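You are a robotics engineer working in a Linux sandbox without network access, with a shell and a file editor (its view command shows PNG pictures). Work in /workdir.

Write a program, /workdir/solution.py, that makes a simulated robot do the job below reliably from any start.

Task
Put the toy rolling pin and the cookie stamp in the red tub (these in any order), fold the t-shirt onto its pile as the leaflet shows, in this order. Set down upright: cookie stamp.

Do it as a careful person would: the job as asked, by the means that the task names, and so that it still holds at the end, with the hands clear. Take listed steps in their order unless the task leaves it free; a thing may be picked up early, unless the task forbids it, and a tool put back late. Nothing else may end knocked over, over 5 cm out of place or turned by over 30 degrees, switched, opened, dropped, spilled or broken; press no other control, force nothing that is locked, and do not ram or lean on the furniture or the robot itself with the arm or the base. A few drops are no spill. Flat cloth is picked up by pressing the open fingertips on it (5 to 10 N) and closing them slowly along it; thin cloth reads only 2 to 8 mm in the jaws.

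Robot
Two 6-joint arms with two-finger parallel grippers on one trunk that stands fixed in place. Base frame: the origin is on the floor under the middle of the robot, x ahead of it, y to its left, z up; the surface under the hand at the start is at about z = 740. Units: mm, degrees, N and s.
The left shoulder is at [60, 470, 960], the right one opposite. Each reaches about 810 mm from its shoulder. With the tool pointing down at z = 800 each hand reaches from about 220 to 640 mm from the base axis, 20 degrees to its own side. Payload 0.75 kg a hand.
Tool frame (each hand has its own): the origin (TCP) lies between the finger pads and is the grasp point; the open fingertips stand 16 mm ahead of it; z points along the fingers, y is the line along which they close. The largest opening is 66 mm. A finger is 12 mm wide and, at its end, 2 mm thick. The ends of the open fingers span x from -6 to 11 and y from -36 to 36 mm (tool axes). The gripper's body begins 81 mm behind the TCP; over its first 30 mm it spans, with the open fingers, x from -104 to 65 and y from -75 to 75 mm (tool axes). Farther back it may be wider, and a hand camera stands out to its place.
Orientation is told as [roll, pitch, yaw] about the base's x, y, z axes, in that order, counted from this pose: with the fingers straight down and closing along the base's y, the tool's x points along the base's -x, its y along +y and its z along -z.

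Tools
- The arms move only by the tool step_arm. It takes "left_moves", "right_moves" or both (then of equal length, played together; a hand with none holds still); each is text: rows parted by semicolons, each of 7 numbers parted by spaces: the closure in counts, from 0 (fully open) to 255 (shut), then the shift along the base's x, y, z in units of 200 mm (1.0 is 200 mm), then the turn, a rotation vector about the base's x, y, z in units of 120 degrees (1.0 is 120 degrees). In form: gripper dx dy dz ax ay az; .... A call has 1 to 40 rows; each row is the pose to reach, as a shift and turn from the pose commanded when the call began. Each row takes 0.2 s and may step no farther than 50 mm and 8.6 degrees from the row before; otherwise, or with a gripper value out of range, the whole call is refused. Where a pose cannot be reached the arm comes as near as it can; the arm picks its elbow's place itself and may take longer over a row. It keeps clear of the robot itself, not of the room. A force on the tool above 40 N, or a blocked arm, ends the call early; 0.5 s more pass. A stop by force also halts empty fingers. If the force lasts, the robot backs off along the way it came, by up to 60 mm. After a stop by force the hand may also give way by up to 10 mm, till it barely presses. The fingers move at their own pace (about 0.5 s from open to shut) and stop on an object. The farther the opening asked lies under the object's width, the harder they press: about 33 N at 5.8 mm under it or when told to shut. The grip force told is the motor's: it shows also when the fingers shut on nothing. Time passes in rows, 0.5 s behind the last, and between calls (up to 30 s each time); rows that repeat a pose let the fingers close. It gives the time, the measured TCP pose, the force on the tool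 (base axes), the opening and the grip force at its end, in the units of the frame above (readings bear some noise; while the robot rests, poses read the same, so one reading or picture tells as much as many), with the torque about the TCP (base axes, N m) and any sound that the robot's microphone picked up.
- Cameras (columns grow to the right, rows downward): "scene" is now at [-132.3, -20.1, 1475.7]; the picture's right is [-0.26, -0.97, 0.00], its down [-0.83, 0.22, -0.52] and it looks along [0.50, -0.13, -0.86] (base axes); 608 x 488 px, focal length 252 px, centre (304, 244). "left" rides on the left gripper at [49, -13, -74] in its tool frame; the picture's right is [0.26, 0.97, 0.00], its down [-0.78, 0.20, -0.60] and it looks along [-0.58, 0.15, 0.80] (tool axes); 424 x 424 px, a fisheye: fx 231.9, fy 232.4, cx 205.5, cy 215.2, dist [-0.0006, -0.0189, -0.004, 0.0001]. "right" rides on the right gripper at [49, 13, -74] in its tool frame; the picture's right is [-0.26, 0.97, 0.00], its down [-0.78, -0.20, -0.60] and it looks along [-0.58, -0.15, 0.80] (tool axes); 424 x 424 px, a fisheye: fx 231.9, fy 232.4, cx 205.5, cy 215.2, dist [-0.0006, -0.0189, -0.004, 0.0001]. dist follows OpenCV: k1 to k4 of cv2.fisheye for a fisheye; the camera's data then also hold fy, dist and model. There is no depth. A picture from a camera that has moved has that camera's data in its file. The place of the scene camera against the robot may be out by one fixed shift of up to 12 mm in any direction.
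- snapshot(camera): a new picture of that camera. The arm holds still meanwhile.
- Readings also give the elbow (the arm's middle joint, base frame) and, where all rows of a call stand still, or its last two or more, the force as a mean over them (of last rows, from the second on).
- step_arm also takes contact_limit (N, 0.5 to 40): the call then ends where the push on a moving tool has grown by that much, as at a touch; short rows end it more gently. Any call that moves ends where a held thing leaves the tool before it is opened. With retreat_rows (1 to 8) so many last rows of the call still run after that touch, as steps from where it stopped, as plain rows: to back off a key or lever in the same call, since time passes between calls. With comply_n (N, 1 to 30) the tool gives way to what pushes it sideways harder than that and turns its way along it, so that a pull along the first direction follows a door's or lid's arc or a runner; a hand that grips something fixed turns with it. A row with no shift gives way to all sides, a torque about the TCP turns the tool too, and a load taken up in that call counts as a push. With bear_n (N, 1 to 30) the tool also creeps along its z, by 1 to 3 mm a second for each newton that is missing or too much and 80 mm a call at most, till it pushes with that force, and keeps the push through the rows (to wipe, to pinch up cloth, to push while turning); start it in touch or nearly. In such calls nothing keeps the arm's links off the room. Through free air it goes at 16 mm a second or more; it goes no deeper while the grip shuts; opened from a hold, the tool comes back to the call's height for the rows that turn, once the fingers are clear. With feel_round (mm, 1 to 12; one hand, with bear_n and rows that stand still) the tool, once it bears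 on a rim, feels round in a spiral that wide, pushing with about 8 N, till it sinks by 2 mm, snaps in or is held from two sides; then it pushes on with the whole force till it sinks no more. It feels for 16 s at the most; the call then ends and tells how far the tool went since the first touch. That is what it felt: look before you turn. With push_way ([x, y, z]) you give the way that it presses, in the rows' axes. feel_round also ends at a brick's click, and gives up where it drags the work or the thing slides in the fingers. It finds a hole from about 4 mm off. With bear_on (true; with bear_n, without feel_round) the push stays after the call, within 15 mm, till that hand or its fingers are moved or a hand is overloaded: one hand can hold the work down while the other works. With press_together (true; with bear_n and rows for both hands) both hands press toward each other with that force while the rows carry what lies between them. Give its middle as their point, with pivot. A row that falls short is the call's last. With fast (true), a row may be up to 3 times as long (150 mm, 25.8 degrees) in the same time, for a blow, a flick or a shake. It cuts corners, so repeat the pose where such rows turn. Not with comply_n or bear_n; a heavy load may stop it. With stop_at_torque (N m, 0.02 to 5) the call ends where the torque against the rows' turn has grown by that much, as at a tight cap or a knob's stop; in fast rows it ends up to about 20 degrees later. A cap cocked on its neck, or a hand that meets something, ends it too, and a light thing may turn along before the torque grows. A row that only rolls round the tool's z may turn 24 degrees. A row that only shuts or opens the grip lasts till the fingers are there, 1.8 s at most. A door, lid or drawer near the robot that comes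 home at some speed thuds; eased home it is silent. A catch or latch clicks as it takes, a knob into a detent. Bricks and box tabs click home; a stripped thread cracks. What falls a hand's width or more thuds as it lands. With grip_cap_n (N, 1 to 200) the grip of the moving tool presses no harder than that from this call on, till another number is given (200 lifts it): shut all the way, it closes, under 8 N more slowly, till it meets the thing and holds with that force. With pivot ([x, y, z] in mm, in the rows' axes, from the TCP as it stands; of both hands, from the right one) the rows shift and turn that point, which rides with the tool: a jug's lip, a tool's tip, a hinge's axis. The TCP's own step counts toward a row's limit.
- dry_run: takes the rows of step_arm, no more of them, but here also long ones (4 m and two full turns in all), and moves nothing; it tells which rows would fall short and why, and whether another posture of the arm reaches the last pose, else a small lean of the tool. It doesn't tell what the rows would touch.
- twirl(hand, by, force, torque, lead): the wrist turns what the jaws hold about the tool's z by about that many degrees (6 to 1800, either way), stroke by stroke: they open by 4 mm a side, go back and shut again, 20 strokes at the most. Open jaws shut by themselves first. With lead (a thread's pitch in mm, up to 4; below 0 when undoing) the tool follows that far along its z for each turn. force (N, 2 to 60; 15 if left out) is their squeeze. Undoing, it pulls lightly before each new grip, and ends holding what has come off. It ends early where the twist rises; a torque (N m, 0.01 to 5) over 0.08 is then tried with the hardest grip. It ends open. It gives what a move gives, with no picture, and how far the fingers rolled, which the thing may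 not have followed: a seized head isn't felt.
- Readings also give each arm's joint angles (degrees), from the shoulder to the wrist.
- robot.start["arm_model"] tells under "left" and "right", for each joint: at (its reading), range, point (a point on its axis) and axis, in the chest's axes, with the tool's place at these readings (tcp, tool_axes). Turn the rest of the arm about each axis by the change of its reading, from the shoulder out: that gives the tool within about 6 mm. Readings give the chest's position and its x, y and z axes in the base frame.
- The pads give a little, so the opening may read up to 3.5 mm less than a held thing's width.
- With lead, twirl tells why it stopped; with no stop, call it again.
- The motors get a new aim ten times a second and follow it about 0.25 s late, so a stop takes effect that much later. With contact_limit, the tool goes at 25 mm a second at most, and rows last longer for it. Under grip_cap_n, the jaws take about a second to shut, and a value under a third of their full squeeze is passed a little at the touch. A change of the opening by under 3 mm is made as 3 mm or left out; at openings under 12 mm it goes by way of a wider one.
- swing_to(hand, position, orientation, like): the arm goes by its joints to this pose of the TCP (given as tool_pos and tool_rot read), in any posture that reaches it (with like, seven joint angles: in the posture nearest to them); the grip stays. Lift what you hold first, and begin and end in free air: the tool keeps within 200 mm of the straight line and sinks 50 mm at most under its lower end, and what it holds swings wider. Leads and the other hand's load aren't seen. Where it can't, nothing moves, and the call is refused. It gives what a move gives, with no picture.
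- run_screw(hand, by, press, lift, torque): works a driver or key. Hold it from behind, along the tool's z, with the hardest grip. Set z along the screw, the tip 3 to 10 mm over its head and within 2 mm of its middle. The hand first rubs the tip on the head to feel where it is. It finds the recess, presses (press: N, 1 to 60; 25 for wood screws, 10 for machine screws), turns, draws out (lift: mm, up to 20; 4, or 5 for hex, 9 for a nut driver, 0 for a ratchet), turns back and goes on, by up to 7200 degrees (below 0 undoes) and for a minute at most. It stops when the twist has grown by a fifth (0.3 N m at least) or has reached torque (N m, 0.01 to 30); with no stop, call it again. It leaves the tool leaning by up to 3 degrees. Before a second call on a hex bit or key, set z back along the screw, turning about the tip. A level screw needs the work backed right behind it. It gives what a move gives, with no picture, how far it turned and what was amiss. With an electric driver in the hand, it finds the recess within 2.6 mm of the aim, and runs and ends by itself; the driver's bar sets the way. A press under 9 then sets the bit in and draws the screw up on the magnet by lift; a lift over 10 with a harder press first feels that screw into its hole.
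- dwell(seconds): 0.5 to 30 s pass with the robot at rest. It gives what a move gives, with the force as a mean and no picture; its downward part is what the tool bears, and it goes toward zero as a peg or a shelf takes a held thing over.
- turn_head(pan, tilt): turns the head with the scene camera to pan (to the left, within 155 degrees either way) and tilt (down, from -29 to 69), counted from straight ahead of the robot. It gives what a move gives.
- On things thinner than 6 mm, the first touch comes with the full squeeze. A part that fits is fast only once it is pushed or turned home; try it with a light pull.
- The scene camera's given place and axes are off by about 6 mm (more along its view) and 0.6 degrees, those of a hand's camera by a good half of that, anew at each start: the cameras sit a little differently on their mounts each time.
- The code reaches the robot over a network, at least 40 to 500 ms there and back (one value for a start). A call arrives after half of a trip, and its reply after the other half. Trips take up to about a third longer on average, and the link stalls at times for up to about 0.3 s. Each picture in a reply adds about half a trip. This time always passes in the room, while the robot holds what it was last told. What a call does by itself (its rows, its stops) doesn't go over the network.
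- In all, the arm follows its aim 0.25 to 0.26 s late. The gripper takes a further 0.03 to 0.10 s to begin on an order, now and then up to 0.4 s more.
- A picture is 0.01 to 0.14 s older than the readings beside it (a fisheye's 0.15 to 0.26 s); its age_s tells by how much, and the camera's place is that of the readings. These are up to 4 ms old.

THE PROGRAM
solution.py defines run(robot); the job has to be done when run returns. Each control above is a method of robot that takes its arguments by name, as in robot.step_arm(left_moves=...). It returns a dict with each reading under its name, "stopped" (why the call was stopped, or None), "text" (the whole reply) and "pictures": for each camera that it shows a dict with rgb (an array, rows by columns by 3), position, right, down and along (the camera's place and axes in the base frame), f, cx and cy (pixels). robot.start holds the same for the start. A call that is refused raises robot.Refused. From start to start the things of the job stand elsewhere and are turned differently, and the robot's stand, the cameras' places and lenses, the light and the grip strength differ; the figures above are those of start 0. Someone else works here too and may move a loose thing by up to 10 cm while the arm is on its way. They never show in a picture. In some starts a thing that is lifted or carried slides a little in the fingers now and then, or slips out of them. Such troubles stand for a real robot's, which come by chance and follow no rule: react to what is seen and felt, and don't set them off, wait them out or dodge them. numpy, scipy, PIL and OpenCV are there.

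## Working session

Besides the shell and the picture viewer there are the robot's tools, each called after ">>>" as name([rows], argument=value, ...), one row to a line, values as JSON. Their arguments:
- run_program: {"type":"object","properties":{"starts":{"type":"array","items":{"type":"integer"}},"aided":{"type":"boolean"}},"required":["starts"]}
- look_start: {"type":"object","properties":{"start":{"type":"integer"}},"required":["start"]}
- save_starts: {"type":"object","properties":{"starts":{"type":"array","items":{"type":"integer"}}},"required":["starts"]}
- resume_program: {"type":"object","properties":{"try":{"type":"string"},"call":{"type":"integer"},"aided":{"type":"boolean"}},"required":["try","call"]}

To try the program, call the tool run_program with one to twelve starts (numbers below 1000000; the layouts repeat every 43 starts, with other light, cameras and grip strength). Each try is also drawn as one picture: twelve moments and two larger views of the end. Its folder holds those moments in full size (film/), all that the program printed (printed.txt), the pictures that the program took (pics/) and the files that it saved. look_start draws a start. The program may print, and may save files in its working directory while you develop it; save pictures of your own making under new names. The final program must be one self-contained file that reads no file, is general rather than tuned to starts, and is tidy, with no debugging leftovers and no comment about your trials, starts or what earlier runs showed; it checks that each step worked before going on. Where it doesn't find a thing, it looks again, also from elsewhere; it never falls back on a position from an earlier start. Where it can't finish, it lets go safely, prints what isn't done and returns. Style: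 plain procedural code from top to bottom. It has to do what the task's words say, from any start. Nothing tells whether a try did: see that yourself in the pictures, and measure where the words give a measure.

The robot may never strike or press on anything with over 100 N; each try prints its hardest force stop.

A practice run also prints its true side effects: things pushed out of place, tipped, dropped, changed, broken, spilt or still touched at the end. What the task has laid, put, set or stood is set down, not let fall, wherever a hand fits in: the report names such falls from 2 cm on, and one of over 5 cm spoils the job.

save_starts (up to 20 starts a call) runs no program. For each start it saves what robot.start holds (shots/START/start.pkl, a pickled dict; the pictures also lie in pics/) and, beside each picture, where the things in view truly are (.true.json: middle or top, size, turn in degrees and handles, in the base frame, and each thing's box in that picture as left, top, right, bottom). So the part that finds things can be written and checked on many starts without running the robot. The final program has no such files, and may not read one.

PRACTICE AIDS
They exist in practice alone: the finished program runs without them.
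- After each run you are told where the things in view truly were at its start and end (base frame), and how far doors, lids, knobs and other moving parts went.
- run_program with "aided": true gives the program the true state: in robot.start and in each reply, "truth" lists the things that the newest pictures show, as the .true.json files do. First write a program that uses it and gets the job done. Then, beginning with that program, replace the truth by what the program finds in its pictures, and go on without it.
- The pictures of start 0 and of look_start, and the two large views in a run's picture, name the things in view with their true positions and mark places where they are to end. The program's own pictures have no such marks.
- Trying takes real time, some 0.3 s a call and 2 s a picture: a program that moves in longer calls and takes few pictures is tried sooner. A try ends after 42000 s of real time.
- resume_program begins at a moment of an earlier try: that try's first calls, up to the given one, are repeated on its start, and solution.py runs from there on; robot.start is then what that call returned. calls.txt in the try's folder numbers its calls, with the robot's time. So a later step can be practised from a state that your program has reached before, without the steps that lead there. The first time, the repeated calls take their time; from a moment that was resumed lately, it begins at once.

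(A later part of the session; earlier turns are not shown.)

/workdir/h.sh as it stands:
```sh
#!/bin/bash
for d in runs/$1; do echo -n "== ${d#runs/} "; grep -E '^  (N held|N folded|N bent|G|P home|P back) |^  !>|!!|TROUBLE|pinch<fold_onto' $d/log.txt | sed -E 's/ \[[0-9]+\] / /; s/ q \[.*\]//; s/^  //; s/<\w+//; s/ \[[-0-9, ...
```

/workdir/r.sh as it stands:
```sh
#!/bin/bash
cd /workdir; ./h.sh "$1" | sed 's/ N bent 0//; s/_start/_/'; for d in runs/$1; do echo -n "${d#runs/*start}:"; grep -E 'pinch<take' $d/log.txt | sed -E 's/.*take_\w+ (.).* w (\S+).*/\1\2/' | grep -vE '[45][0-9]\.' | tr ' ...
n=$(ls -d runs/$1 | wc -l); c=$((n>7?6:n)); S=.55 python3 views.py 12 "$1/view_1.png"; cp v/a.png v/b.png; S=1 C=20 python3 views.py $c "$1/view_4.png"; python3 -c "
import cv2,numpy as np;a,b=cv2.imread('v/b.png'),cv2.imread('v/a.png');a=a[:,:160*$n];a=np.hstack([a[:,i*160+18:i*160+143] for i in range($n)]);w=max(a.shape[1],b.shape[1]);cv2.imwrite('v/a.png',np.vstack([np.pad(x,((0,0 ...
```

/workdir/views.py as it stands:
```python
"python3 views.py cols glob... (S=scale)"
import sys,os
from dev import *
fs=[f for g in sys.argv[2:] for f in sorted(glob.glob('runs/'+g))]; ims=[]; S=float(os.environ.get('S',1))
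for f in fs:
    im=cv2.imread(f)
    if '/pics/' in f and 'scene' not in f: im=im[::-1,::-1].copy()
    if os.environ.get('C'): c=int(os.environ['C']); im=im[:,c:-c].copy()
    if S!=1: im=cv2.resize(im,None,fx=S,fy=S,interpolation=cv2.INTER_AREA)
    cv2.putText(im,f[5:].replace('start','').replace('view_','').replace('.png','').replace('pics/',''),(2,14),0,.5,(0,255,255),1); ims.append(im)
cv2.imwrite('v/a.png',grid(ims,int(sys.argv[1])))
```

>>> run_program(starts=[6,8,10,14,15,18,20,22,25,27,28,29], aided=true)

```text
start 6: the program ran to its end; ended at 299 s after 138 calls; force stops 0; side effects: none; picture: runs/050_start6/film.png
truly, at the start (base frame, mm): toy rolling pin middle [342.0, 103.0, 756.0], turned -90.0 degrees; kid tub top [505.0, 210.0, 744.0], turned -90.0 degrees; cookie stamp middle [452.0, 52.0, 771.0], turned -78.0 degrees; teal t-shirt middle [505.0, -140.0, 742.0], its own corners (two of the hem, then the upper outer ends) [[287.0, -7.0, 742.0], [314.0, -307.0, 743.0], [626.0, -360.0, 743.0], [586.0, 99.0, 743.0]], the middle of its top edge [684.0, -124.0, 742.0], 100% lying open; red tub middle [505.0, 210.0, 762.0], turned -90.0 degrees; folded yellow t-shirt middle [431.0, -462.0, 770.0], turned -110.0 degrees; folded pink t-shirt middle [434.0, -460.0, 750.0], turned -112.0 degrees
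truly, at the end (base frame, mm): toy rolling pin middle [506.0, 199.0, 760.0], turned 5.0 degrees; kid tub top [505.0, 210.0, 744.0], turned -90.0 degrees; cookie stamp middle [435.0, 225.0, 775.0], turned -64.0 degrees; teal t-shirt middle [445.0, -460.0, 796.0], its own corners (two of the hem, then the upper outer ends) [[539.0, -473.0, 785.0], [481.0, -533.0, 783.0], [514.0, -535.0, 778.0], [452.0, -508.0, 808.0]], the middle of its top edge [535.0, -468.0, 796.0], 29% lying open; jam tart middle [365.0, -715.0, 750.0], turned -90.0 degrees; hexagon cake middle [345.0, 610.0, 758.0], turned -90.0 degrees; chocolate brownie middle [455.0, -715.0, 751.0], turned -95.0 degrees; honey bun middle [365.0, -800.0, 752.0], turned -90.0 degrees; folded yellow t-shirt middle [438.0, -451.0, 770.0], turned -114.0 degrees; folded pink t-shirt middle [439.0, -455.0, 750.0], turned -113.0 degrees; cake square middle [455.0, -800.0, 752.0], turned -86.0 degrees; hexagon cake middle [345.0, 700.0, 758.0], turned -90.0 degrees; red tub middle [505.0, 210.0, 762.0], turned -90.0 degrees; low wooden block middle [450.0, 720.0, 753.0], turned -90.0 degrees; white pastry box inner wall middle [440.0, -902.0, 741.0], turned to 0.0 degrees (shut 90.0, open 0.0); white pastry box right front ear middle [334.0, -956.0, 741.0], turned to -0.0 degrees (shut 90.0, open 0.0)
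truly, parts that move: white pastry box inner wall turns from 90 (shut) to 0 (open) degrees: 0 at the start, 0 to 0 on the way, 0 at the end; white pastry box right front ear turns from 90 (shut) to 0 (open) degrees: -0 at the start, -0 to -0 on the way, -0 at the end; white pastry box wall top turns from 90 (shut) to 0 (open) degrees: -0 at the start, -0 to -0 on the way, -0 at the end; white pastry box front wall turns from 90 (shut) to 0 (open) degrees: -0 at the start, -0 to -0 on the way, -0 at the end

start 8: the program ran to its end; ended at 288 s after 134 calls; force stops 0; side effects: none; picture: runs/050_start8/film.png
truly, at the start (base frame, mm): toy rolling pin middle [320.0, 84.0, 756.0], turned -79.0 degrees; kid tub top [505.0, 210.0, 744.0], turned -90.0 degrees; cookie stamp middle [463.0, 95.0, 771.0], turned -94.0 degrees; teal t-shirt middle [505.0, -140.0, 742.0], its own corners (two of the hem, then the upper outer ends) [[287.0, -7.0, 742.0], [314.0, -307.0, 743.0], [626.0, -360.0, 743.0], [586.0, 99.0, 743.0]], the middle of its top edge [684.0, -124.0, 742.0], 100% lying open; red tub middle [505.0, 210.0, 762.0], turned -90.0 degrees
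truly, at the end (base frame, mm): toy rolling pin middle [505.0, 195.0, 760.0], turned 3.0 degrees; kid tub top [505.0, 206.0, 744.0], turned -90.0 degrees; cookie stamp middle [439.0, 222.0, 775.0], turned -83.0 degrees; teal t-shirt middle [454.0, -541.0, 794.0], its own corners (two of the hem, then the upper outer ends) [[526.0, -521.0, 784.0], [536.0, -610.0, 786.0], [485.0, -543.0, 789.0], [497.0, -601.0, 803.0]], the middle of its top edge [550.0, -563.0, 782.0], 27% lying open; jam tart middle [365.0, -715.0, 750.0], turned -90.0 degrees; folded yellow t-shirt middle [463.0, -544.0, 770.0], turned -99.0 degrees; chocolate brownie middle [455.0, -715.0, 751.0], turned -95.0 degrees; hexagon cake middle [345.0, 610.0, 758.0], turned -90.0 degrees; folded pink t-shirt middle [468.0, -549.0, 750.0], turned -99.0 degrees; honey bun middle [365.0, -800.0, 752.0], turned -90.0 degrees; cake square middle [455.0, -800.0, 752.0], turned -86.0 degrees; hexagon cake middle [345.0, 700.0, 758.0], turned -90.0 degrees; red tub middle [505.0, 206.0, 762.0], turned -90.0 degrees; white pastry box inner wall middle [440.0, -902.0, 741.0], turned to 0.0 degrees (shut 90.0, open 0.0); birthday candle middle [474.0, 720.0, 775.0], turned -90.0 degrees; low wooden block middle [450.0, 720.0, 753.0], turned -90.0 degrees
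truly, parts that move: white pastry box inner wall turns from 90 (shut) to 0 (open) degrees: 0 at the start, 0 to 0 on the way, 0 at the end; white pastry box right front ear turns from 90 (shut) to 0 (open) degrees: -0 at the start, -0 to -0 on the way, -0 at the end; white pastry box wall top turns from 90 (shut) to 0 (open) degrees: -0 at the start, -0 to -0 on the way, -0 at the end; white pastry box front wall turns from 90 (shut) to 0 (open) degrees: -0 at the start, -0 to -0 on the way, -0 at the end; white pastry box left front ear turns from 90 (shut) to 0 (open) degrees: -0 at the start, -0 to -0 on the way, -0 at the end

start 10: the program ran to its end; ended at 306 s after 146 calls; force stops 0; side effects: none; picture: runs/050_start10/film.png
truly, at the start (base frame, mm): toy rolling pin middle [327.0, 166.0, 756.0], turned 119.0 degrees; kid tub top [505.0, 160.0, 744.0], turned -90.0 degrees; cookie stamp middle [368.0, 19.0, 771.0], turned -51.0 degrees; teal t-shirt middle [505.0, -190.0, 742.0], its own corners (two of the hem, then the upper outer ends) [[287.0, -57.0, 742.0], [314.0, -357.0, 743.0], [626.0, -410.0, 743.0], [586.0, 49.0, 743.0]], the middle of its top edge [684.0, -174.0, 742.0], 100% lying open; red tub middle [505.0, 160.0, 762.0], turned -90.0 degrees
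truly, at the end (base frame, mm): toy rolling pin middle [488.0, 141.0, 760.0], turned -169.0 degrees; kid tub top [504.0, 156.0, 744.0], turned -91.0 degrees; cookie stamp middle [443.0, 172.0, 775.0], turned -34.0 degrees; teal t-shirt middle [416.0, -595.0, 794.0], its own corners (two of the hem, then the upper outer ends) [[493.0, -574.0, 789.0], [482.0, -670.0, 789.0], [480.0, -619.0, 786.0], [478.0, -627.0, 792.0]], the middle of its top edge [516.0, -587.0, 781.0], 30% lying open; folded yellow t-shirt middle [417.0, -588.0, 770.0], turned -92.0 degrees; hexagon cake middle [345.0, 560.0, 758.0], turned -90.0 degrees; folded pink t-shirt middle [423.0, -591.0, 750.0], turned -91.0 degrees; jam tart middle [365.0, -765.0, 750.0], turned -90.0 degrees; hexagon cake middle [345.0, 650.0, 758.0], turned -90.0 degrees; chocolate brownie middle [455.0, -765.0, 751.0], turned -95.0 degrees; honey bun middle [365.0, -850.0, 752.0], turned -90.0 degrees; low wooden block middle [450.0, 670.0, 753.0], turned -90.0 degrees; cake square middle [455.0, -850.0, 752.0], turned -86.0 degrees; red tub middle [504.0, 156.0, 762.0], turned -91.0 degrees; t-shirt leaflet middle [706.0, -704.0, 873.0], turned -86.0 degrees; white pastry box inner wall middle [440.0, -952.0, 741.0], turned to 0.0 degrees (shut 90.0, open 0.0)
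truly, parts that move: white pastry box inner wall turns from 90 (shut) to 0 (open) degrees: 0 at the start, 0 to 0 on the way, 0 at the end; white pastry box wall top turns from 90 (shut) to 0 (open) degrees: -0 at the start, -0 to -0 on the way, -0 at the end; white pastry box front wall turns from 90 (shut) to 0 (open) degrees: -0 at the start, -0 to -0 on the way, -0 at the end

start 14: the program ran to its end; ended at 304 s after 145 calls; force stops 0; side effects: none; picture: runs/050_start14/film.png
truly, at the start (base frame, mm): toy rolling pin middle [357.0, 68.0, 756.0], turned -94.0 degrees; kid tub top [555.0, 160.0, 744.0], turned -90.0 degrees; cookie stamp middle [478.0, 38.0, 771.0], turned -86.0 degrees; teal t-shirt middle [555.0, -189.0, 742.0], its own corners (two of the hem, then the upper outer ends) [[337.0, -57.0, 742.0], [364.0, -357.0, 743.0], [676.0, -410.0, 743.0], [635.0, 49.0, 743.0]], the middle of its top edge [734.0, -174.0, 742.0], 100% lying open; red tub middle [555.0, 160.0, 762.0], turned -90.0 degrees
truly, at the end (base frame, mm): toy rolling pin middle [554.0, 137.0, 760.0], turned 6.0 degrees; kid tub top [554.0, 153.0, 744.0], turned -89.0 degrees; cookie stamp middle [489.0, 166.0, 775.0], turned -75.0 degrees; teal t-shirt middle [475.0, -580.0, 796.0], its own corners (two of the hem, then the upper outer ends) [[555.0, -544.0, 795.0], [569.0, -620.0, 786.0], [513.0, -584.0, 788.0], [543.0, -598.0, 798.0]], the middle of its top edge [570.0, -576.0, 786.0], 27% lying open; hexagon cake middle [395.0, 560.0, 758.0], turned -90.0 degrees; folded yellow t-shirt middle [482.0, -575.0, 770.0], turned -82.0 degrees; jam tart middle [415.0, -765.0, 750.0], turned -90.0 degrees; folded pink t-shirt middle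 [489.0, -574.0, 750.0], turned -82.0 degrees; hexagon cake middle [395.0, 650.0, 758.0], turned -90.0 degrees; chocolate brownie middle [505.0, -765.0, 751.0], turned -95.0 degrees; honey bun middle [415.0, -850.0, 752.0], turned -90.0 degrees; birthday candle middle [524.0, 620.0, 775.0], turned -90.0 degrees; low wooden block middle [500.0, 670.0, 753.0], turned -90.0 degrees; cake square middle [505.0, -850.0, 752.0], turned -86.0 degrees
truly, parts that move: white pastry box inner wall turns from 90 (shut) to 0 (open) degrees: 0 at the start, 0 to 0 on the way, 0 at the end; white pastry box wall top turns from 90 (shut) to 0 (open) degrees: -0 at the start, -0 to -0 on the way, -0 at the end; white pastry box front wall turns from 90 (shut) to 0 (open) degrees: -0 at the start, -0 to -0 on the way, -0 at the end; white pastry box left front ear turns from 90 (shut) to 0 (open) degrees: -0 at the start, -0 to -0 on the way, -0 at the end

start 15: the program ran to its end; ended at 269 s after 126 calls; force stops 0; side effects: none; picture: runs/050_start15/film.png
truly, at the start (base frame, mm): toy rolling pin middle [323.0, 146.0, 756.0], turned -106.0 degrees; kid tub top [505.0, 210.0, 744.0], turned -90.0 degrees; cookie stamp middle [461.0, 61.0, 771.0], turned -70.0 degrees; teal t-shirt middle [505.0, -140.0, 742.0], its own corners (two of the hem, then the upper outer ends) [[287.0, -7.0, 742.0], [314.0, -307.0, 743.0], [626.0, -360.0, 743.0], [586.0, 99.0, 743.0]], the middle of its top edge [684.0, -124.0, 742.0], 100% lying open; red tub middle [505.0, 210.0, 762.0], turned -90.0 degrees; folded yellow t-shirt middle [399.0, -442.0, 770.0], turned -89.0 degrees; folded pink t-shirt middle [405.0, -437.0, 750.0], turned -91.0 degrees
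truly, at the end (base frame, mm): toy rolling pin middle [506.0, 189.0, 760.0], turned 3.0 degrees; kid tub top [505.0, 205.0, 744.0], turned -90.0 degrees; cookie stamp middle [441.0, 219.0, 775.0], turned -56.0 degrees; teal t-shirt middle [390.0, -443.0, 797.0], its own corners (two of the hem, then the upper outer ends) [[452.0, -423.0, 794.0], [468.0, -475.0, 787.0], [408.0, -412.0, 789.0], [460.0, -484.0, 799.0]], the middle of its top edge [492.0, -465.0, 782.0], 26% lying open; jam tart middle [365.0, -715.0, 750.0], turned -90.0 degrees; hexagon cake middle [345.0, 610.0, 758.0], turned -90.0 degrees; chocolate brownie middle [455.0, -715.0, 751.0], turned -95.0 degrees; honey bun middle [365.0, -800.0, 752.0], turned -90.0 degrees; folded yellow t-shirt middle [404.0, -440.0, 770.0], turned -91.0 degrees; folded pink t-shirt middle [412.0, -442.0, 750.0], turned -90.0 degrees; cake square middle [455.0, -800.0, 752.0], turned -86.0 degrees; hexagon cake middle [345.0, 700.0, 758.0], turned -90.0 degrees; birthday candle middle [474.0, 670.0, 775.0], turned -90.0 degrees; red tub middle [505.0, 205.0, 762.0], turned -90.0 degrees; birthday candle middle [474.0, 720.0, 775.0], turned -90.0 degrees; low wooden block middle [450.0, 720.0, 753.0], turned -90.0 degrees
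truly, parts that move: white pastry box inner wall turns from 90 (shut) to 0 (open) degrees: 0 at the start, 0 to 0 on the way, 0 at the end; white pastry box right front ear turns from 90 (shut) to 0 (open) degrees: -0 at the start, -0 to -0 on the way, -0 at the end; white pastry box wall top turns from 90 (shut) to 0 (open) degrees: -0 at the start, -0 to -0 on the way, -0 at the end; white pastry box front wall turns from 90 (shut) to 0 (open) degrees: -0 at the start, -0 to -0 on the way, -0 at the end

start 18: the program ran to its end; ended at 287 s after 131 calls; force stops 0; side effects: none; picture: runs/050_start18/film.png
truly, at the start (base frame, mm): toy rolling pin middle [367.0, 173.0, 756.0], turned -107.0 degrees; kid tub top [555.0, 160.0, 744.0], turned -90.0 degrees; cookie stamp middle [426.0, -8.0, 771.0], turned -118.0 degrees; teal t-shirt middle [555.0, -190.0, 742.0], its own corners (two of the hem, then the upper outer ends) [[337.0, -57.0, 742.0], [364.0, -357.0, 743.0], [676.0, -410.0, 743.0], [636.0, 49.0, 743.0]], the middle of its top edge [734.0, -174.0, 742.0], 100% lying open; red tub middle [555.0, 160.0, 762.0], turned -90.0 degrees; folded yellow t-shirt middle [441.0, -553.0, 770.0], turned -91.0 degrees; folded pink t-shirt middle [447.0, -548.0, 750.0], turned -94.0 degrees
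truly, at the end (base frame, mm): toy rolling pin middle [555.0, 143.0, 760.0], turned 5.0 degrees; kid tub top [556.0, 156.0, 744.0], turned -90.0 degrees; cookie stamp middle [495.0, 174.0, 775.0], turned -99.0 degrees; teal t-shirt middle [436.0, -585.0, 795.0], its own corners (two of the hem, then the upper outer ends) [[526.0, -578.0, 790.0], [510.0, -624.0, 791.0], [500.0, -611.0, 799.0], [485.0, -627.0, 807.0]], the middle of its top edge [536.0, -580.0, 786.0], 28% lying open; folded yellow t-shirt middle [448.0, -578.0, 770.0], turned -92.0 degrees; hexagon cake middle [395.0, 560.0, 758.0], turned -90.0 degrees; folded pink t-shirt middle [456.0, -539.0, 750.0], turned -88.0 degrees; jam tart middle [415.0, -765.0, 750.0], turned -90.0 degrees; hexagon cake middle [395.0, 650.0, 758.0], turned -90.0 degrees; chocolate brownie middle [505.0, -765.0, 751.0], turned -95.0 degrees; honey bun middle [415.0, -850.0, 752.0], turned -90.0 degrees; cake square middle [505.0, -850.0, 752.0], turned -86.0 degrees; low wooden block middle [500.0, 670.0, 753.0], turned -90.0 degrees; t-shirt leaflet middle [719.0, -663.0, 873.0], turned -97.0 degrees
truly, parts that move: white pastry box inner wall turns from 90 (shut) to 0 (open) degrees: 0 at the start, 0 to 0 on the way, 0 at the end; white pastry box wall top turns from 90 (shut) to 0 (open) degrees: -0 at the start, -0 to -0 on the way, -0 at the end; white pastry box front wall turns from 90 (shut) to 0 (open) degrees: -0 at the start, -0 to -0 on the way, -0 at the end

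start 20: the program ran to its end; ended at 293 s after 140 calls; force stops 0; side effects: none; picture: runs/050_start20/film.png
truly, at the start (base frame, mm): toy rolling pin middle [309.0, 81.0, 756.0], turned -86.0 degrees; kid tub top [505.0, 110.0, 744.0], turned -90.0 degrees; cookie stamp middle [452.0, -41.0, 771.0], turned -114.0 degrees; teal t-shirt middle [505.0, -240.0, 742.0], its own corners (two of the hem, then the upper outer ends) [[287.0, -107.0, 742.0], [314.0, -407.0, 743.0], [626.0, -460.0, 743.0], [586.0, -1.0, 743.0]], the middle of its top edge [684.0, -224.0, 742.0], 100% lying open; red tub middle [505.0, 110.0, 762.0], turned -90.0 degrees; folded yellow t-shirt middle [409.0, -568.0, 770.0], turned -75.0 degrees; folded pink t-shirt middle [412.0, -558.0, 750.0], turned -77.0 degrees
truly, at the end (base frame, mm): toy rolling pin middle [506.0, 91.0, 760.0], turned 4.0 degrees; kid tub top [506.0, 105.0, 744.0], turned -90.0 degrees; cookie stamp middle [438.0, 121.0, 775.0], turned -104.0 degrees; teal t-shirt middle [416.0, -560.0, 795.0], its own corners (two of the hem, then the upper outer ends) [[499.0, -483.0, 790.0], [522.0, -563.0, 791.0], [451.0, -578.0, 789.0], [471.0, -587.0, 802.0]], the middle of its top edge [507.0, -543.0, 800.0], 28% lying open; folded yellow t-shirt middle [414.0, -558.0, 770.0], turned -75.0 degrees; hexagon cake middle [345.0, 510.0, 758.0], turned -90.0 degrees; folded pink t-shirt middle [418.0, -557.0, 750.0], turned -75.0 degrees; hexagon cake middle [345.0, 600.0, 758.0], turned -90.0 degrees; jam tart middle [365.0, -815.0, 750.0], turned -90.0 degrees; chocolate brownie middle [455.0, -815.0, 751.0], turned -95.0 degrees; low wooden block middle [450.0, 620.0, 753.0], turned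 -90.0 degrees; honey bun middle [365.0, -900.0, 752.0], turned -90.0 degrees; cake square middle [455.0, -900.0, 752.0], turned -86.0 degrees
truly, parts that move: white pastry box inner wall turns from 90 (shut) to 0 (open) degrees: 0 at the start, 0 to 0 on the way, 0 at the end; white pastry box wall top turns from 90 (shut) to 0 (open) degrees: -0 at the start, -0 to -0 on the way, -0 at the end

start 22: the program ran to its end; ended at 325 s after 152 calls; force stops 0; side effects: none; picture: runs/050_start22/film.png
truly, at the start (base frame, mm): toy rolling pin middle [304.0, 53.0, 756.0], turned -83.0 degrees; kid tub top [505.0, 110.0, 744.0], turned -90.0 degrees; cookie stamp middle [483.0, 0.0, 771.0], turned -78.0 degrees; teal t-shirt middle [505.0, -239.0, 742.0], its own corners (two of the hem, then the upper outer ends) [[287.0, -107.0, 742.0], [314.0, -407.0, 743.0], [626.0, -460.0, 743.0], [586.0, -1.0, 743.0]], the middle of its top edge [684.0, -224.0, 742.0], 100% lying open; red tub middle [505.0, 110.0, 762.0], turned -90.0 degrees
truly, at the end (base frame, mm): toy rolling pin middle [507.0, 90.0, 760.0], turned 4.0 degrees; kid tub top [507.0, 103.0, 744.0], turned -90.0 degrees; cookie stamp middle [444.0, 119.0, 775.0], turned -72.0 degrees; teal t-shirt middle [399.0, -629.0, 793.0], its own corners (two of the hem, then the upper outer ends) [[486.0, -634.0, 800.0], [450.0, -699.0, 801.0], [453.0, -684.0, 799.0], [460.0, -659.0, 799.0]], the middle of its top edge [495.0, -642.0, 789.0], 31% lying open; folded yellow t-shirt middle [405.0, -627.0, 770.0], turned -100.0 degrees; hexagon cake middle [345.0, 510.0, 758.0], turned -90.0 degrees; folded pink t-shirt middle [408.0, -631.0, 750.0], turned -99.0 degrees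; hexagon cake middle [345.0, 600.0, 758.0], turned -90.0 degrees; jam tart middle [365.0, -815.0, 750.0], turned -90.0 degrees; low wooden block middle [450.0, 620.0, 753.0], turned -90.0 degrees; chocolate brownie middle [455.0, -815.0, 751.0], turned -95.0 degrees; honey bun middle [365.0, -900.0, 752.0], turned -90.0 degrees; cake square middle [455.0, -900.0, 752.0], turned -86.0 degrees; t-shirt leaflet middle [681.0, -711.0, 873.0], turned -81.0 degrees
truly, parts that move: white pastry box inner wall turns from 90 (shut) to 0 (open) degrees: 0 at the start, 0 to 0 on the way, 0 at the end; white pastry box wall top turns from 90 (shut) to 0 (open) degrees: -0 at the start, -0 to -0 on the way, -0 at the end; white pastry box front wall turns from 90 (shut) to 0 (open) degrees: -0 at the start, -0 to -0 on the way, -0 at the end

start 25: the program ran to its end; ended at 332 s after 150 calls; force stops 0; side effects: none; picture: runs/050_start25/film.png
truly, at the start (base frame, mm): toy rolling pin middle [356.0, 86.0, 756.0], turned -78.0 degrees; kid tub top [555.0, 160.0, 744.0], turned -90.0 degrees; cookie stamp middle [444.0, 9.0, 771.0], turned -102.0 degrees; teal t-shirt middle [555.0, -190.0, 742.0], its own corners (two of the hem, then the upper outer ends) [[337.0, -57.0, 742.0], [364.0, -357.0, 743.0], [676.0, -410.0, 743.0], [636.0, 49.0, 743.0]], the middle of its top edge [734.0, -174.0, 742.0], 100% lying open; red tub middle [555.0, 160.0, 762.0], turned -90.0 degrees
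truly, at the end (base frame, mm): toy rolling pin middle [560.0, 143.0, 760.0], turned 5.0 degrees; kid tub top [555.0, 158.0, 744.0], turned -90.0 degrees; cookie stamp middle [493.0, 173.0, 775.0], turned -86.0 degrees; teal t-shirt middle [492.0, -551.0, 794.0], its own corners (two of the hem, then the upper outer ends) [[586.0, -557.0, 785.0], [543.0, -603.0, 787.0], [519.0, -566.0, 786.0], [546.0, -598.0, 797.0]], the middle of its top edge [583.0, -593.0, 782.0], 29% lying open; hexagon cake middle [395.0, 560.0, 758.0], turned -90.0 degrees; jam tart middle [415.0, -765.0, 750.0], turned -90.0 degrees; folded yellow t-shirt middle [500.0, -551.0, 770.0], turned -111.0 degrees; hexagon cake middle [395.0, 650.0, 758.0], turned -90.0 degrees; folded pink t-shirt middle [505.0, -553.0, 750.0], turned -110.0 degrees; chocolate brownie middle [505.0, -765.0, 751.0], turned -95.0 degrees; honey bun middle [415.0, -850.0, 752.0], turned -90.0 degrees; low wooden block middle [500.0, 670.0, 753.0], turned -90.0 degrees; cake square middle [505.0, -850.0, 752.0], turned -86.0 degrees
truly, parts that move: white pastry box inner wall turns from 90 (shut) to 0 (open) degrees: 0 at the start, 0 to 0 on the way, 0 at the end; white pastry box front wall turns from 90 (shut) to 0 (open) degrees: -0 at the start, -0 to -0 on the way, -0 at the end; white pastry box right front ear turns from 90 (shut) to 0 (open) degrees: -0 at the start, -0 to -0 on the way, -0 at the end

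start 27: the program ran to its end; ended at 116 s after 73 calls; force stops 0; side effects: kid tub was pushed out of place; picture: runs/050_start27/film.png
truly, at the start (base frame, mm): toy rolling pin middle [357.0, 127.0, 756.0], turned -95.0 degrees; kid tub top [555.0, 160.0, 744.0], turned -90.0 degrees; cookie stamp middle [508.0, 2.0, 771.0], turned -89.0 degrees; teal t-shirt middle [555.0, -189.0, 742.0], its own corners (two of the hem, then the upper outer ends) [[337.0, -57.0, 742.0], [364.0, -357.0, 743.0], [676.0, -410.0, 743.0], [635.0, 49.0, 743.0]], the middle of its top edge [734.0, -174.0, 742.0], 100% lying open; red tub middle [555.0, 160.0, 762.0], turned -90.0 degrees
truly, at the end (base frame, mm): toy rolling pin middle [649.0, 189.0, 774.0], turned 13.0 degrees; kid tub top [687.0, 219.0, 744.0], turned -69.0 degrees; cookie stamp middle [617.0, 213.0, 775.0], turned -53.0 degrees; teal t-shirt middle [555.0, -189.0, 742.0], its own corners (two of the hem, then the upper outer ends) [[337.0, -57.0, 742.0], [364.0, -357.0, 743.0], [676.0, -410.0, 743.0], [635.0, 49.0, 743.0]], the middle of its top edge [734.0, -174.0, 742.0], 100% lying open; hexagon cake middle [395.0, 560.0, 758.0], turned -90.0 degrees; jam tart middle [415.0, -765.0, 750.0], turned -90.0 degrees; hexagon cake middle [395.0, 650.0, 758.0], turned -90.0 degrees; folded yellow t-shirt middle [538.0, -572.0, 770.0], turned -64.0 degrees; chocolate brownie middle [505.0, -765.0, 751.0], turned -95.0 degrees; folded pink t-shirt middle [540.0, -562.0, 750.0], turned -67.0 degrees; honey bun middle [415.0, -850.0, 752.0], turned -90.0 degrees; birthday candle middle [524.0, 620.0, 775.0], turned -90.0 degrees; cake square middle [505.0, -850.0, 752.0], turned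 -86.0 degrees; low wooden block middle [500.0, 670.0, 753.0], turned -90.0 degrees; birthday candle middle [524.0, 670.0, 775.0], turned -90.0 degrees; white pastry box inner wall middle [490.0, -951.0, 741.0], turned to 0.0 degrees (shut 90.0, open 0.0)
truly, parts that move: white pastry box inner wall turns from 90 (shut) to 0 (open) degrees: 0 at the start, 0 to 0 on the way, 0 at the end
Not done: put the toys in the tub; fold the t-shirt onto its pile (the rolling pin is not to be seen).

start 28: the program ran to its end; ended at 359 s after 145 calls; force stops 0; side effects: none; picture: runs/050_start28/film.png
truly, at the start (base frame, mm): toy rolling pin middle [324.0, 104.0, 756.0], turned -85.0 degrees; kid tub top [505.0, 110.0, 744.0], turned -90.0 degrees; cookie stamp middle [457.0, -39.0, 771.0], turned -72.0 degrees; teal t-shirt middle [505.0, -240.0, 742.0], its own corners (two of the hem, then the upper outer ends) [[287.0, -107.0, 742.0], [314.0, -407.0, 743.0], [626.0, -460.0, 743.0], [586.0, -1.0, 743.0]], the middle of its top edge [684.0, -224.0, 742.0], 100% lying open; red tub middle [505.0, 110.0, 762.0], turned -90.0 degrees
truly, at the end (base frame, mm): toy rolling pin middle [506.0, 98.0, 760.0], turned 4.0 degrees; kid tub top [505.0, 110.0, 744.0], turned -90.0 degrees; cookie stamp middle [439.0, 132.0, 775.0], turned -61.0 degrees; teal t-shirt middle [424.0, -583.0, 796.0], its own corners (two of the hem, then the upper outer ends) [[483.0, -584.0, 784.0], [498.0, -644.0, 791.0], [472.0, -587.0, 803.0], [463.0, -636.0, 803.0]], the middle of its top edge [516.0, -605.0, 785.0], 28% lying open; hexagon cake middle [345.0, 510.0, 758.0], turned -90.0 degrees; folded yellow t-shirt middle [427.0, -586.0, 770.0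], turned -103.0 degrees; folded pink t-shirt middle [434.0, -585.0, 750.0], turned -100.0 degrees; hexagon cake middle [345.0, 600.0, 758.0], turned -90.0 degrees; birthday candle middle [474.0, 570.0, 775.0], turned -90.0 degrees; jam tart middle [365.0, -815.0, 750.0], turned -90.0 degrees; low wooden block middle [450.0, 620.0, 753.0], turned -90.0 degrees; chocolate brownie middle [455.0, -815.0, 751.0], turned -95.0 degrees; honey bun middle [365.0, -900.0, 752.0], turned -90.0 degrees; cake square middle [455.0, -900.0, 752.0], turned -86.0 degrees
truly, parts that move: white pastry box inner wall turns from 90 (shut) to 0 (open) degrees: 0 at the start, 0 to 0 on the way, 0 at the end; white pastry box wall top turns from 90 (shut) to 0 (open) degrees: -0 at the start, -0 to -0 on the way, -0 at the end

start 29: the program ran to its end; ended at 308 s after 146 calls; force stops 0; side effects: none; picture: runs/050_start29/film.png
truly, at the start (base frame, mm): toy rolling pin middle [347.0, 122.0, 756.0], turned -91.0 degrees; kid tub top [555.0, 160.0, 744.0], turned -90.0 degrees; cookie stamp middle [417.0, -14.0, 771.0], turned -85.0 degrees; teal t-shirt middle [555.0, -190.0, 742.0], its own corners (two of the hem, then the upper outer ends) [[337.0, -57.0, 742.0], [364.0, -357.0, 743.0], [676.0, -410.0, 743.0], [636.0, 49.0, 743.0]], the middle of its top edge [734.0, -174.0, 742.0], 100% lying open; red tub middle [555.0, 160.0, 762.0], turned -90.0 degrees; folded yellow t-shirt middle [502.0, -573.0, 770.0], turned -109.0 degrees
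truly, at the end (base frame, mm): toy rolling pin middle [554.0, 144.0, 760.0], turned 3.0 degrees; kid tub top [555.0, 157.0, 744.0], turned -90.0 degrees; cookie stamp middle [491.0, 178.0, 775.0], turned -65.0 degrees; teal t-shirt middle [484.0, -571.0, 797.0], its own corners (two of the hem, then the upper outer ends) [[549.0, -560.0, 783.0], [559.0, -641.0, 785.0], [528.0, -574.0, 799.0], [511.0, -634.0, 806.0]], the middle of its top edge [569.0, -593.0, 783.0], 25% lying open; hexagon cake middle [395.0, 560.0, 758.0], turned -90.0 degrees; jam tart middle [415.0, -765.0, 750.0], turned -90.0 degrees; folded yellow t-shirt middle [501.0, -571.0, 770.0], turned -103.0 degrees; folded pink t-shirt middle [505.0, -576.0, 750.0], turned -103.0 degrees; chocolate brownie middle [505.0, -765.0, 751.0], turned -95.0 degrees; honey bun middle [415.0, -850.0, 752.0], turned -90.0 degrees; low wooden block middle [500.0, 670.0, 753.0], turned -90.0 degrees; cake square middle [505.0, -850.0, 752.0], turned -86.0 degrees
truly, parts that move: white pastry box inner wall turns from 90 (shut) to 0 (open) degrees: 0 at the start, 0 to 0 on the way, 0 at the end; white pastry box wall top turns from 90 (shut) to 0 (open) degrees: -0 at the start, -0 to -0 on the way, -0 at the end; white pastry box front wall turns from 90 (shut) to 0 (open) degrees: -0 at the start, -0 to -0 on the way, -0 at the end; white pastry box left front ear turns from 90 (shut) to 0 (open) degrees: -0 at the start, -0 to -0 on the way, -0 at the end
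```

```bash
cd /workdir; sed -n '/ E \[/,$p' runs/050_start27/log.txt | sed -E 's/ q \[[^]]*\]//; s/<put_toys_in_tub//; s/ \[[0-9]+\] / /' | grep -vE 'park' | cut -c1-130 | sed -n '28,75p'
```

```text
#36 60 pick l [359,116,747,-96,-1,-13] e [0,-2,-1] F [1,-1,2] w 59.3 
#37 62 close_on<pick l [359,116,747,-96,-1,-13] e [0,-2,-2] F [1,-2,8] w 29.8 
#38 65 set_in_tub l [560,146,825,3,13,1] e [0,-2,-1] F [-10,7,1] w 31.0 
  M18 #39 <genexpr><set_in_tub [552,168,785] 2 d [-4,7] fit 0.32
  M19 #39 <genexpr><set_in_tub [643,178,785] 8 d [87,17] fit 0.50
#40 68 set_in_tub l [567,147,761,3,13,1] e [7,-2,21] F [1,-2,16] w 31.0 
#41 69 set_in_tub l [567,147,749,3,13,1] e [2,1,-2] F [0,0,16] w 25.4 
#42 72 set_in_tub l [567,147,835,3,13,1] e [-6,4,-19] F [-1,2,-4] w 42.5 
  M20 #44 search<find_tub [708,190,785] 14 d [208,40] fit 0.78
#45 78 look_in_tub l [654,177,845,14,19,-9] e [-6,0,-2] F [-9,4,0] w 66.0 
  M21 #46 look_in_tub [726,191,785] 14 d [18,2] fit 0.86
  M22 #46 look_in_tub [684,220,760] 38 d [-49,42] fit 0.45
  M23 #46 look_in_tub [653,201,775] 14 d [-6,9] fit 0.75
  M24 #48 search<find_toy [567,152,756] 6 d [-99,21] fit 0.91
#49 85 pick l [552,151,797,6,10,1] e [-3,1,0] F [2,-1,2] w 57.1 
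  M25 #50 pick [582,155,756] 5 d [15,2] fit 0.80
#51 87 pick l [589,155,747,5,13,1] e [-1,2,1] F [-10,6,6] w 56.6 
#52 88 close_on<pick l [589,155,747,5,13,1] e [1,-3,0] F [-13,7,6] w 24.0 
#53 91 set_in_tub l [733,178,825,18,42,-9] e [0,-4,-2] F [-10,5,2] w 24.0 
  M26 #54 <genexpr><set_in_tub [731,193,785] 8 d [5,2] fit 0.53
  M27 #54 <genexpr><set_in_tub [731,193,785] 8 d [5,2] fit 0.53
#55 93 set_in_tub l [740,180,761,18,49,-12] e [14,2,36] F [5,-1,20] w 23.8 
#56 94 set_in_tub l [740,180,749,18,53,-13] e [18,-2,59] F [5,0,34] w 23.5 
  !> left hand out of reach, approached as far as the arm can: row 2 (row 2: joint 2 at its end (1 is at the shoulder); short by 8
#57 95 set_in_tub l [737,182,761,18,47,-11] e [9,-5,35] F [-4,6,27] w 23.8 
  !> left hand out of reach, approached as far as the arm can: row 2 (row 2: joint 2 at its end (1 is at the shoulder); short by 7
#58 96 set_in_tub l [734,184,761,18,46,-10] e [7,-5,29] F [-5,5,25] w 23.5 
  !> left hand out of reach, approached as far as the arm can: row 1 (row 1: joint 2 at its end (1 is at the shoulder); short by 3
#59 97 set_in_tub l [741,179,835,18,48,-11] e [-2,0,-51] F [4,0,27] w 41.3 
  !> left hand out of reach, approached as far as the arm can: row 1 (row 1: joint 2 at its end (1 is at the shoulder); short by 5
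  M28 #61 search<find_tub [676,215,785] 22 d [176,65] fit 0.84
#62 105 look_in_tub l [624,195,845,22,11,-5] e [-58,44,66] F [0,0,2] w 62.6 
  !> left hand out of reach, approached as far as the arm can: row 11 (row 11: the arm is stretched; short by 9.0 mm and 0.0 degre
  M29 #63 look_in_tub [687,220,785] 21 d [11,5] fit 0.81
  M30 #63 look_in_tub [647,215,760] 42 d [-49,8] fit 0.20
  M31 #63 look_in_tub [622,215,775] 21 d [1,2] fit 0.77
  M32 #65 search<find_toy [689,198,756] 14 d [62,37] fit 0.42
head {'pan': -15, 'tilt': 50}
  M33 #67 search<find_toy [688,193,756] 10 d [62,32] fit 0.42
head {'pan': 5, 'tilt': 55}
  M34 #69 search<find_toy [687,194,756] 12 d [60,34] fit 0.46
head {'pan': -35, 'tilt': 55}
  M35 #71 search<find_toy [695,198,756] 11 d [68,37] fit 0.43
head {'pan': -15, 'tilt': 62}
  M36 #73 search<find_toy [691,196,756] 11 d [64,36] fit 0.41
```

```bash
cd /workdir && sed -n '/  B [0-9]/,$p' runs/050_start18/log.txt | grep -E 'push|P back|  G' | sed -E 's/ q \[[^]]*\]//; s/push_pile<steer_pile//; s/ \[[0-9]+\] / /' | grep -vE ',(793|79[0-9]|85[0-9]|86[0-9]),' | cut -c1-130; grep -E ' P (home|work)' runs/050_start18/log.txt; ./r.sh '050_*' | cut -c1-260
```

```text
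  G u [-103,91] l [85,81,93,96] r [-84,-96,-98,-97]
  G cor [[-88,83],[-104,-66],[66,-98],[79,87]] hem [[78,6],[63,-42]] neck [88,3] top 818
#113 237  r [342,-123,750,-71,10,-28] e [-1,-1,-3] F [-4,-7,3] w 65.5 
  N push -90 [378,-246,768] 19 to [414,-350,768] 12 goal [441,-558,768] -1
#118 251  r [387,-217,750,-81,5,-30] e [-2,-2,-3] F [-3,-3,3] w 65.5 
  N push -90 [410,-343,768] 9 to [434,-450,768] 5 goal [443,-558,768] 1
#123 265  r [392,-295,750,-89,0,-30] e [-1,-1,4] F [-11,-6,14] w 64.8 
  N push -90 [421,-422,768] 1 to [443,-501,768] 4 goal [448,-558,768] 2
#128 279  r [412,-393,750,-90,0,-30] e [-2,0,3] F [-7,0,9] w 65.1 
  N push -90 [440,-521,768] 0 to [446,-555,768] 2 goal [445,-558,768] 2
  P back 131 [456,-539,750] 2 [448,-578,770] -2
  P home 76 [447,-548,750] -4 [441,-553,770] -1
  P work 96 [389,-238,750] 18 [381,-240,770] 19
== 050_10 h 158 150 W -13 161 h 414,-588 1 l 7.8  r 7.8  u [-100,97] l [83,83,93,103] r [-84,-92,-105,-109] hem [[75,18],[68,-78]] neck [99,4] top 821 b 417,-588 -2 
== 050_14 h 155 161 h 159 148 W -12 158 h 486,-588 6 l 8.4  r 6.9  u [-102,93] l [86,83,87,91] r [-85,-87,-92,-93] hem [[75,22],[79,-56]] neck [86,-12] top 818 b 482,-575 8 
== 050_15 h 157 150 W -13 154 h 399,-442 1 l 6.7  r 5.9  u [-108,98] l [81,77,78,84] r [-85,-85,-84,-86] hem [[48,18],[64,-35]] neck [88,-24] top 819 b 404,-440 -1 
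== 050_18 h 157 158 W -13 161 h 441,-553 -1 l 6.6  r 6.3  u [-103,91] l [85,81,93,96] r [-84,-96,-98,-97] hem [[78,6],[63,-42]] neck [88,3] top 818 b 448,-578 -2 
== 050_20 h 149 141 h 157 156 W -6 161 h 409,-568 15 l 7.0  r 8.7  u [-91,108] l [83,87,96,94] r [-88,-88,-89,-91] hem [[101,52],[102,-31]] neck [93,-8] top 816 b 414,-558 15 
== 050_22 h 161 167 h 154 135 h 162 166 W -6 169 h 407,-634 -11 l 6.2  r 4.2  r 5.0  u [-105,101] l [97,93,102,106] r [-84,-98,-101,-102] hem [[81,7],[56,-63]] neck [91,0] top 814 b 405,-627 -10 
== 050_25 h 162 158 h 160 152 W -13 163 h 495,-552 -23 l 8.1  r 8.1  u [-99,96] l [85,82,95,105] r [-86,-87,-89,-88] hem [[81,27],[58,-31]] neck [91,-9] top 813 b 500,-551 -21 
== 050_27 !> left hand out of reach, approached as far as the arm can: row 2 (row 2: joint 2 at its end (1 is at the shoulder); short by 8.0 mm and 0.0 degrees) !> left hand out of reach, approached as far as the arm can: row 2 (row 2: joint 2 at its end (1 is
== 050_28 h 150 138 h 163 149 W -3 161 h 432,-588 -11 l 8.1  r 6.4  u [-99,99] l [97,91,95,97] r [-76,-83,-96,-98] hem [[55,16],[82,-39]] neck [91,3] top 819 b 427,-586 -13 
== 050_29 h 153 150 W -14 153 h 502,-573 -19 l 6.4  r 7.5  u [-109,89] l [82,75,75,76] r [-80,-85,-89,-91] hem [[44,22],[72,-55]] neck [70,-7] top 818 b 501,-571 -13 
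== 050_6 h 170 163 h 148 149 W -14 156 h 431,-462 -20 l 6.8  r 5.1  u [-88,106] l [81,88,96,100] r [-67,-83,-95,-100] hem [[102,22],[72,-56]] neck [95,24] top 817 b 438,-451 -24 
== 050_8 h 161 141 h 158 156 W -14 157 h 461,-554 -10 l 6.7  r 7.7  u [-100,95] l [82,89,93,92] r [-81,-81,-85,-86] hem [[57,33],[83,-53]] neck [88,-4] top 814 b 463,-544 -9 
10:l3.8 r4.0 14:l3.9 r3.9 15:l4.5 r3.4 18:l3.8 r3.5 20:l3.9 r3.9 22:l3.9 r3.6 25:l3.6 r3.6 27:Not done: put the toys in the tub; fold the t-shirt onto its pile (the rolling pin is not to be seen).
28:l3.5 r3.1 29:l4.0 r3.5 6:l3.4 r2.4 r4.1 8:l3.8 r3.2 
```

View /workdir/v/a.png

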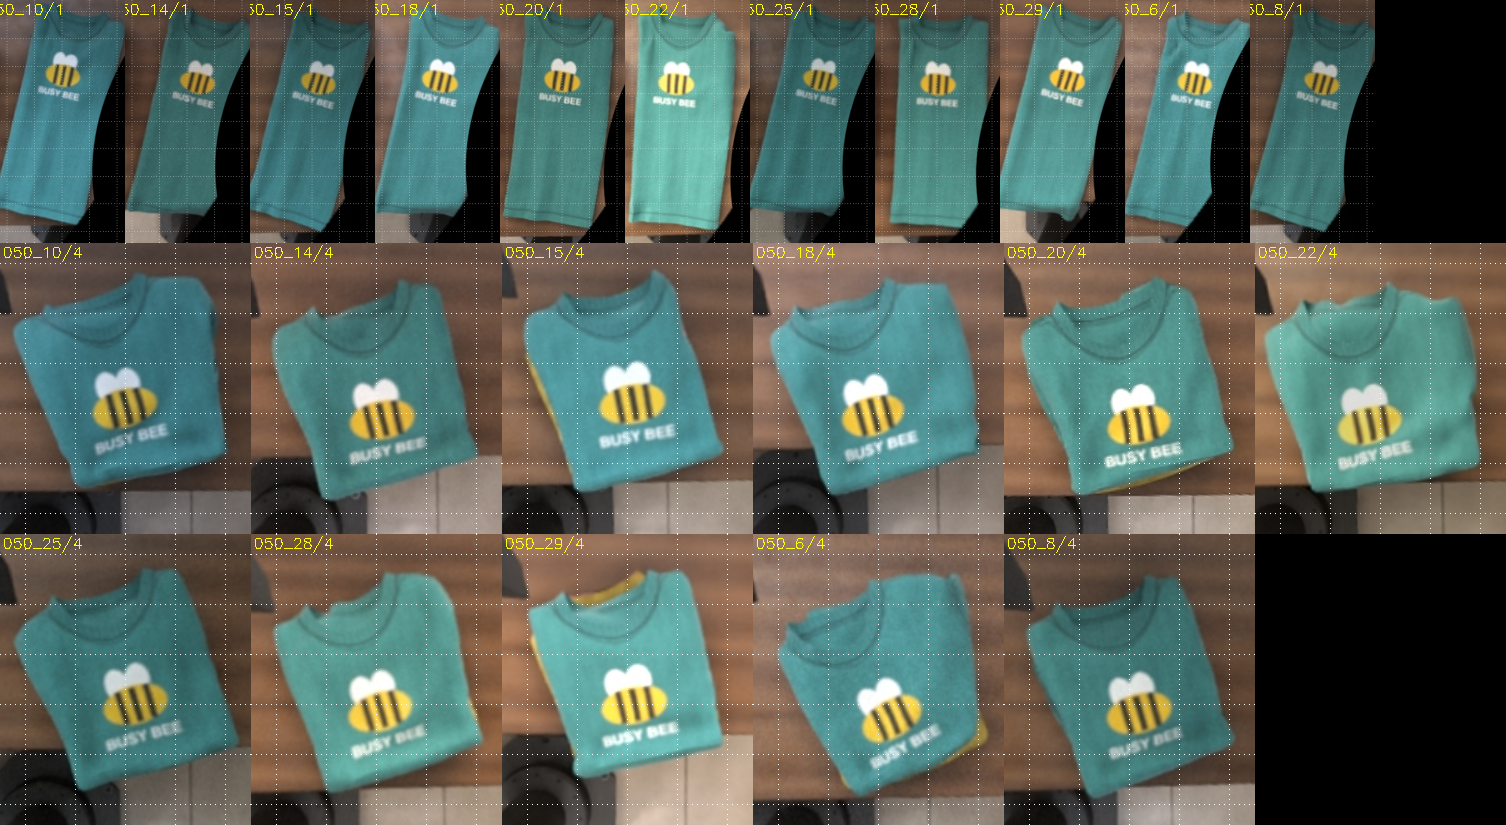

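```bash
cd /workdir && sed -n '/ E \[/,$p' runs/050_start27/log.txt | sed -E 's/ q \[[^]]*\]//; s/<put_toys_in_tub//; s/ \[[0-9]+\] / /' | grep -E '  M' | cut -c1-130 | sed -n '7,17p'; python3 - <<'E'
import cv2,numpy as np,glob
d='runs/050_start27'; ns=sorted(f for f in glob.glob(d+'/pics/*.png') if '/000_' not in f); cs=[int(l.split()[0]) for l in open(d+'/calls.txt') if 'snapshot' in l]
t=[cv2.resize(cv2.imread(ns[cs.index(n)])[::-1,::-1],(300,300),interpolation=cv2.INTER_AREA) for n in (39,46)]
im=cv2.imread(d+'/matches.png'); m=[cv2.resize(im[(k-1)//9*201:(k-1)//9*201+201,(k-1)%9*201:(k-1)%9*201+201],(300,300)) for k in(19,)]
cv2.imwrite('v/c.png',np.hstack(t+m))
E
```

```text
  M8 #18 search<find_toy [507,1,771] 0 d [9,-99] fit 0.90
  M9 #20 pick [515,-2,771] 0 d [8,-3] fit 0.84
  M10 #24 <genexpr><set_in_tub [559,164,785] -1 d [2,4] fit 0.87
  M11 #24 <genexpr><set_in_tub [559,164,785] -1 d [2,4] fit 0.87
  M12 #29 search<find_tub [549,158,785] -1 d [49,8] fit 0.89
  M13 #31 look_in_tub [556,161,785] -1 d [8,4] fit 0.88
  M14 #31 look_in_tub [529,188,760] -19 d [-31,42] fit 0.23
  M15 #31 look_in_tub [489,189,775] -1 d [-3,11] fit 0.80
  M16 #33 search<find_toy [357,123,756] 85 d [-139,22] fit 0.94
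  M17 #35 pick [360,123,756] 84 d [2,0] fit 0.82
  M18 #39 <genexpr><set_in_tub [552,168,785] 2 d [-4,7] fit 0.32
```

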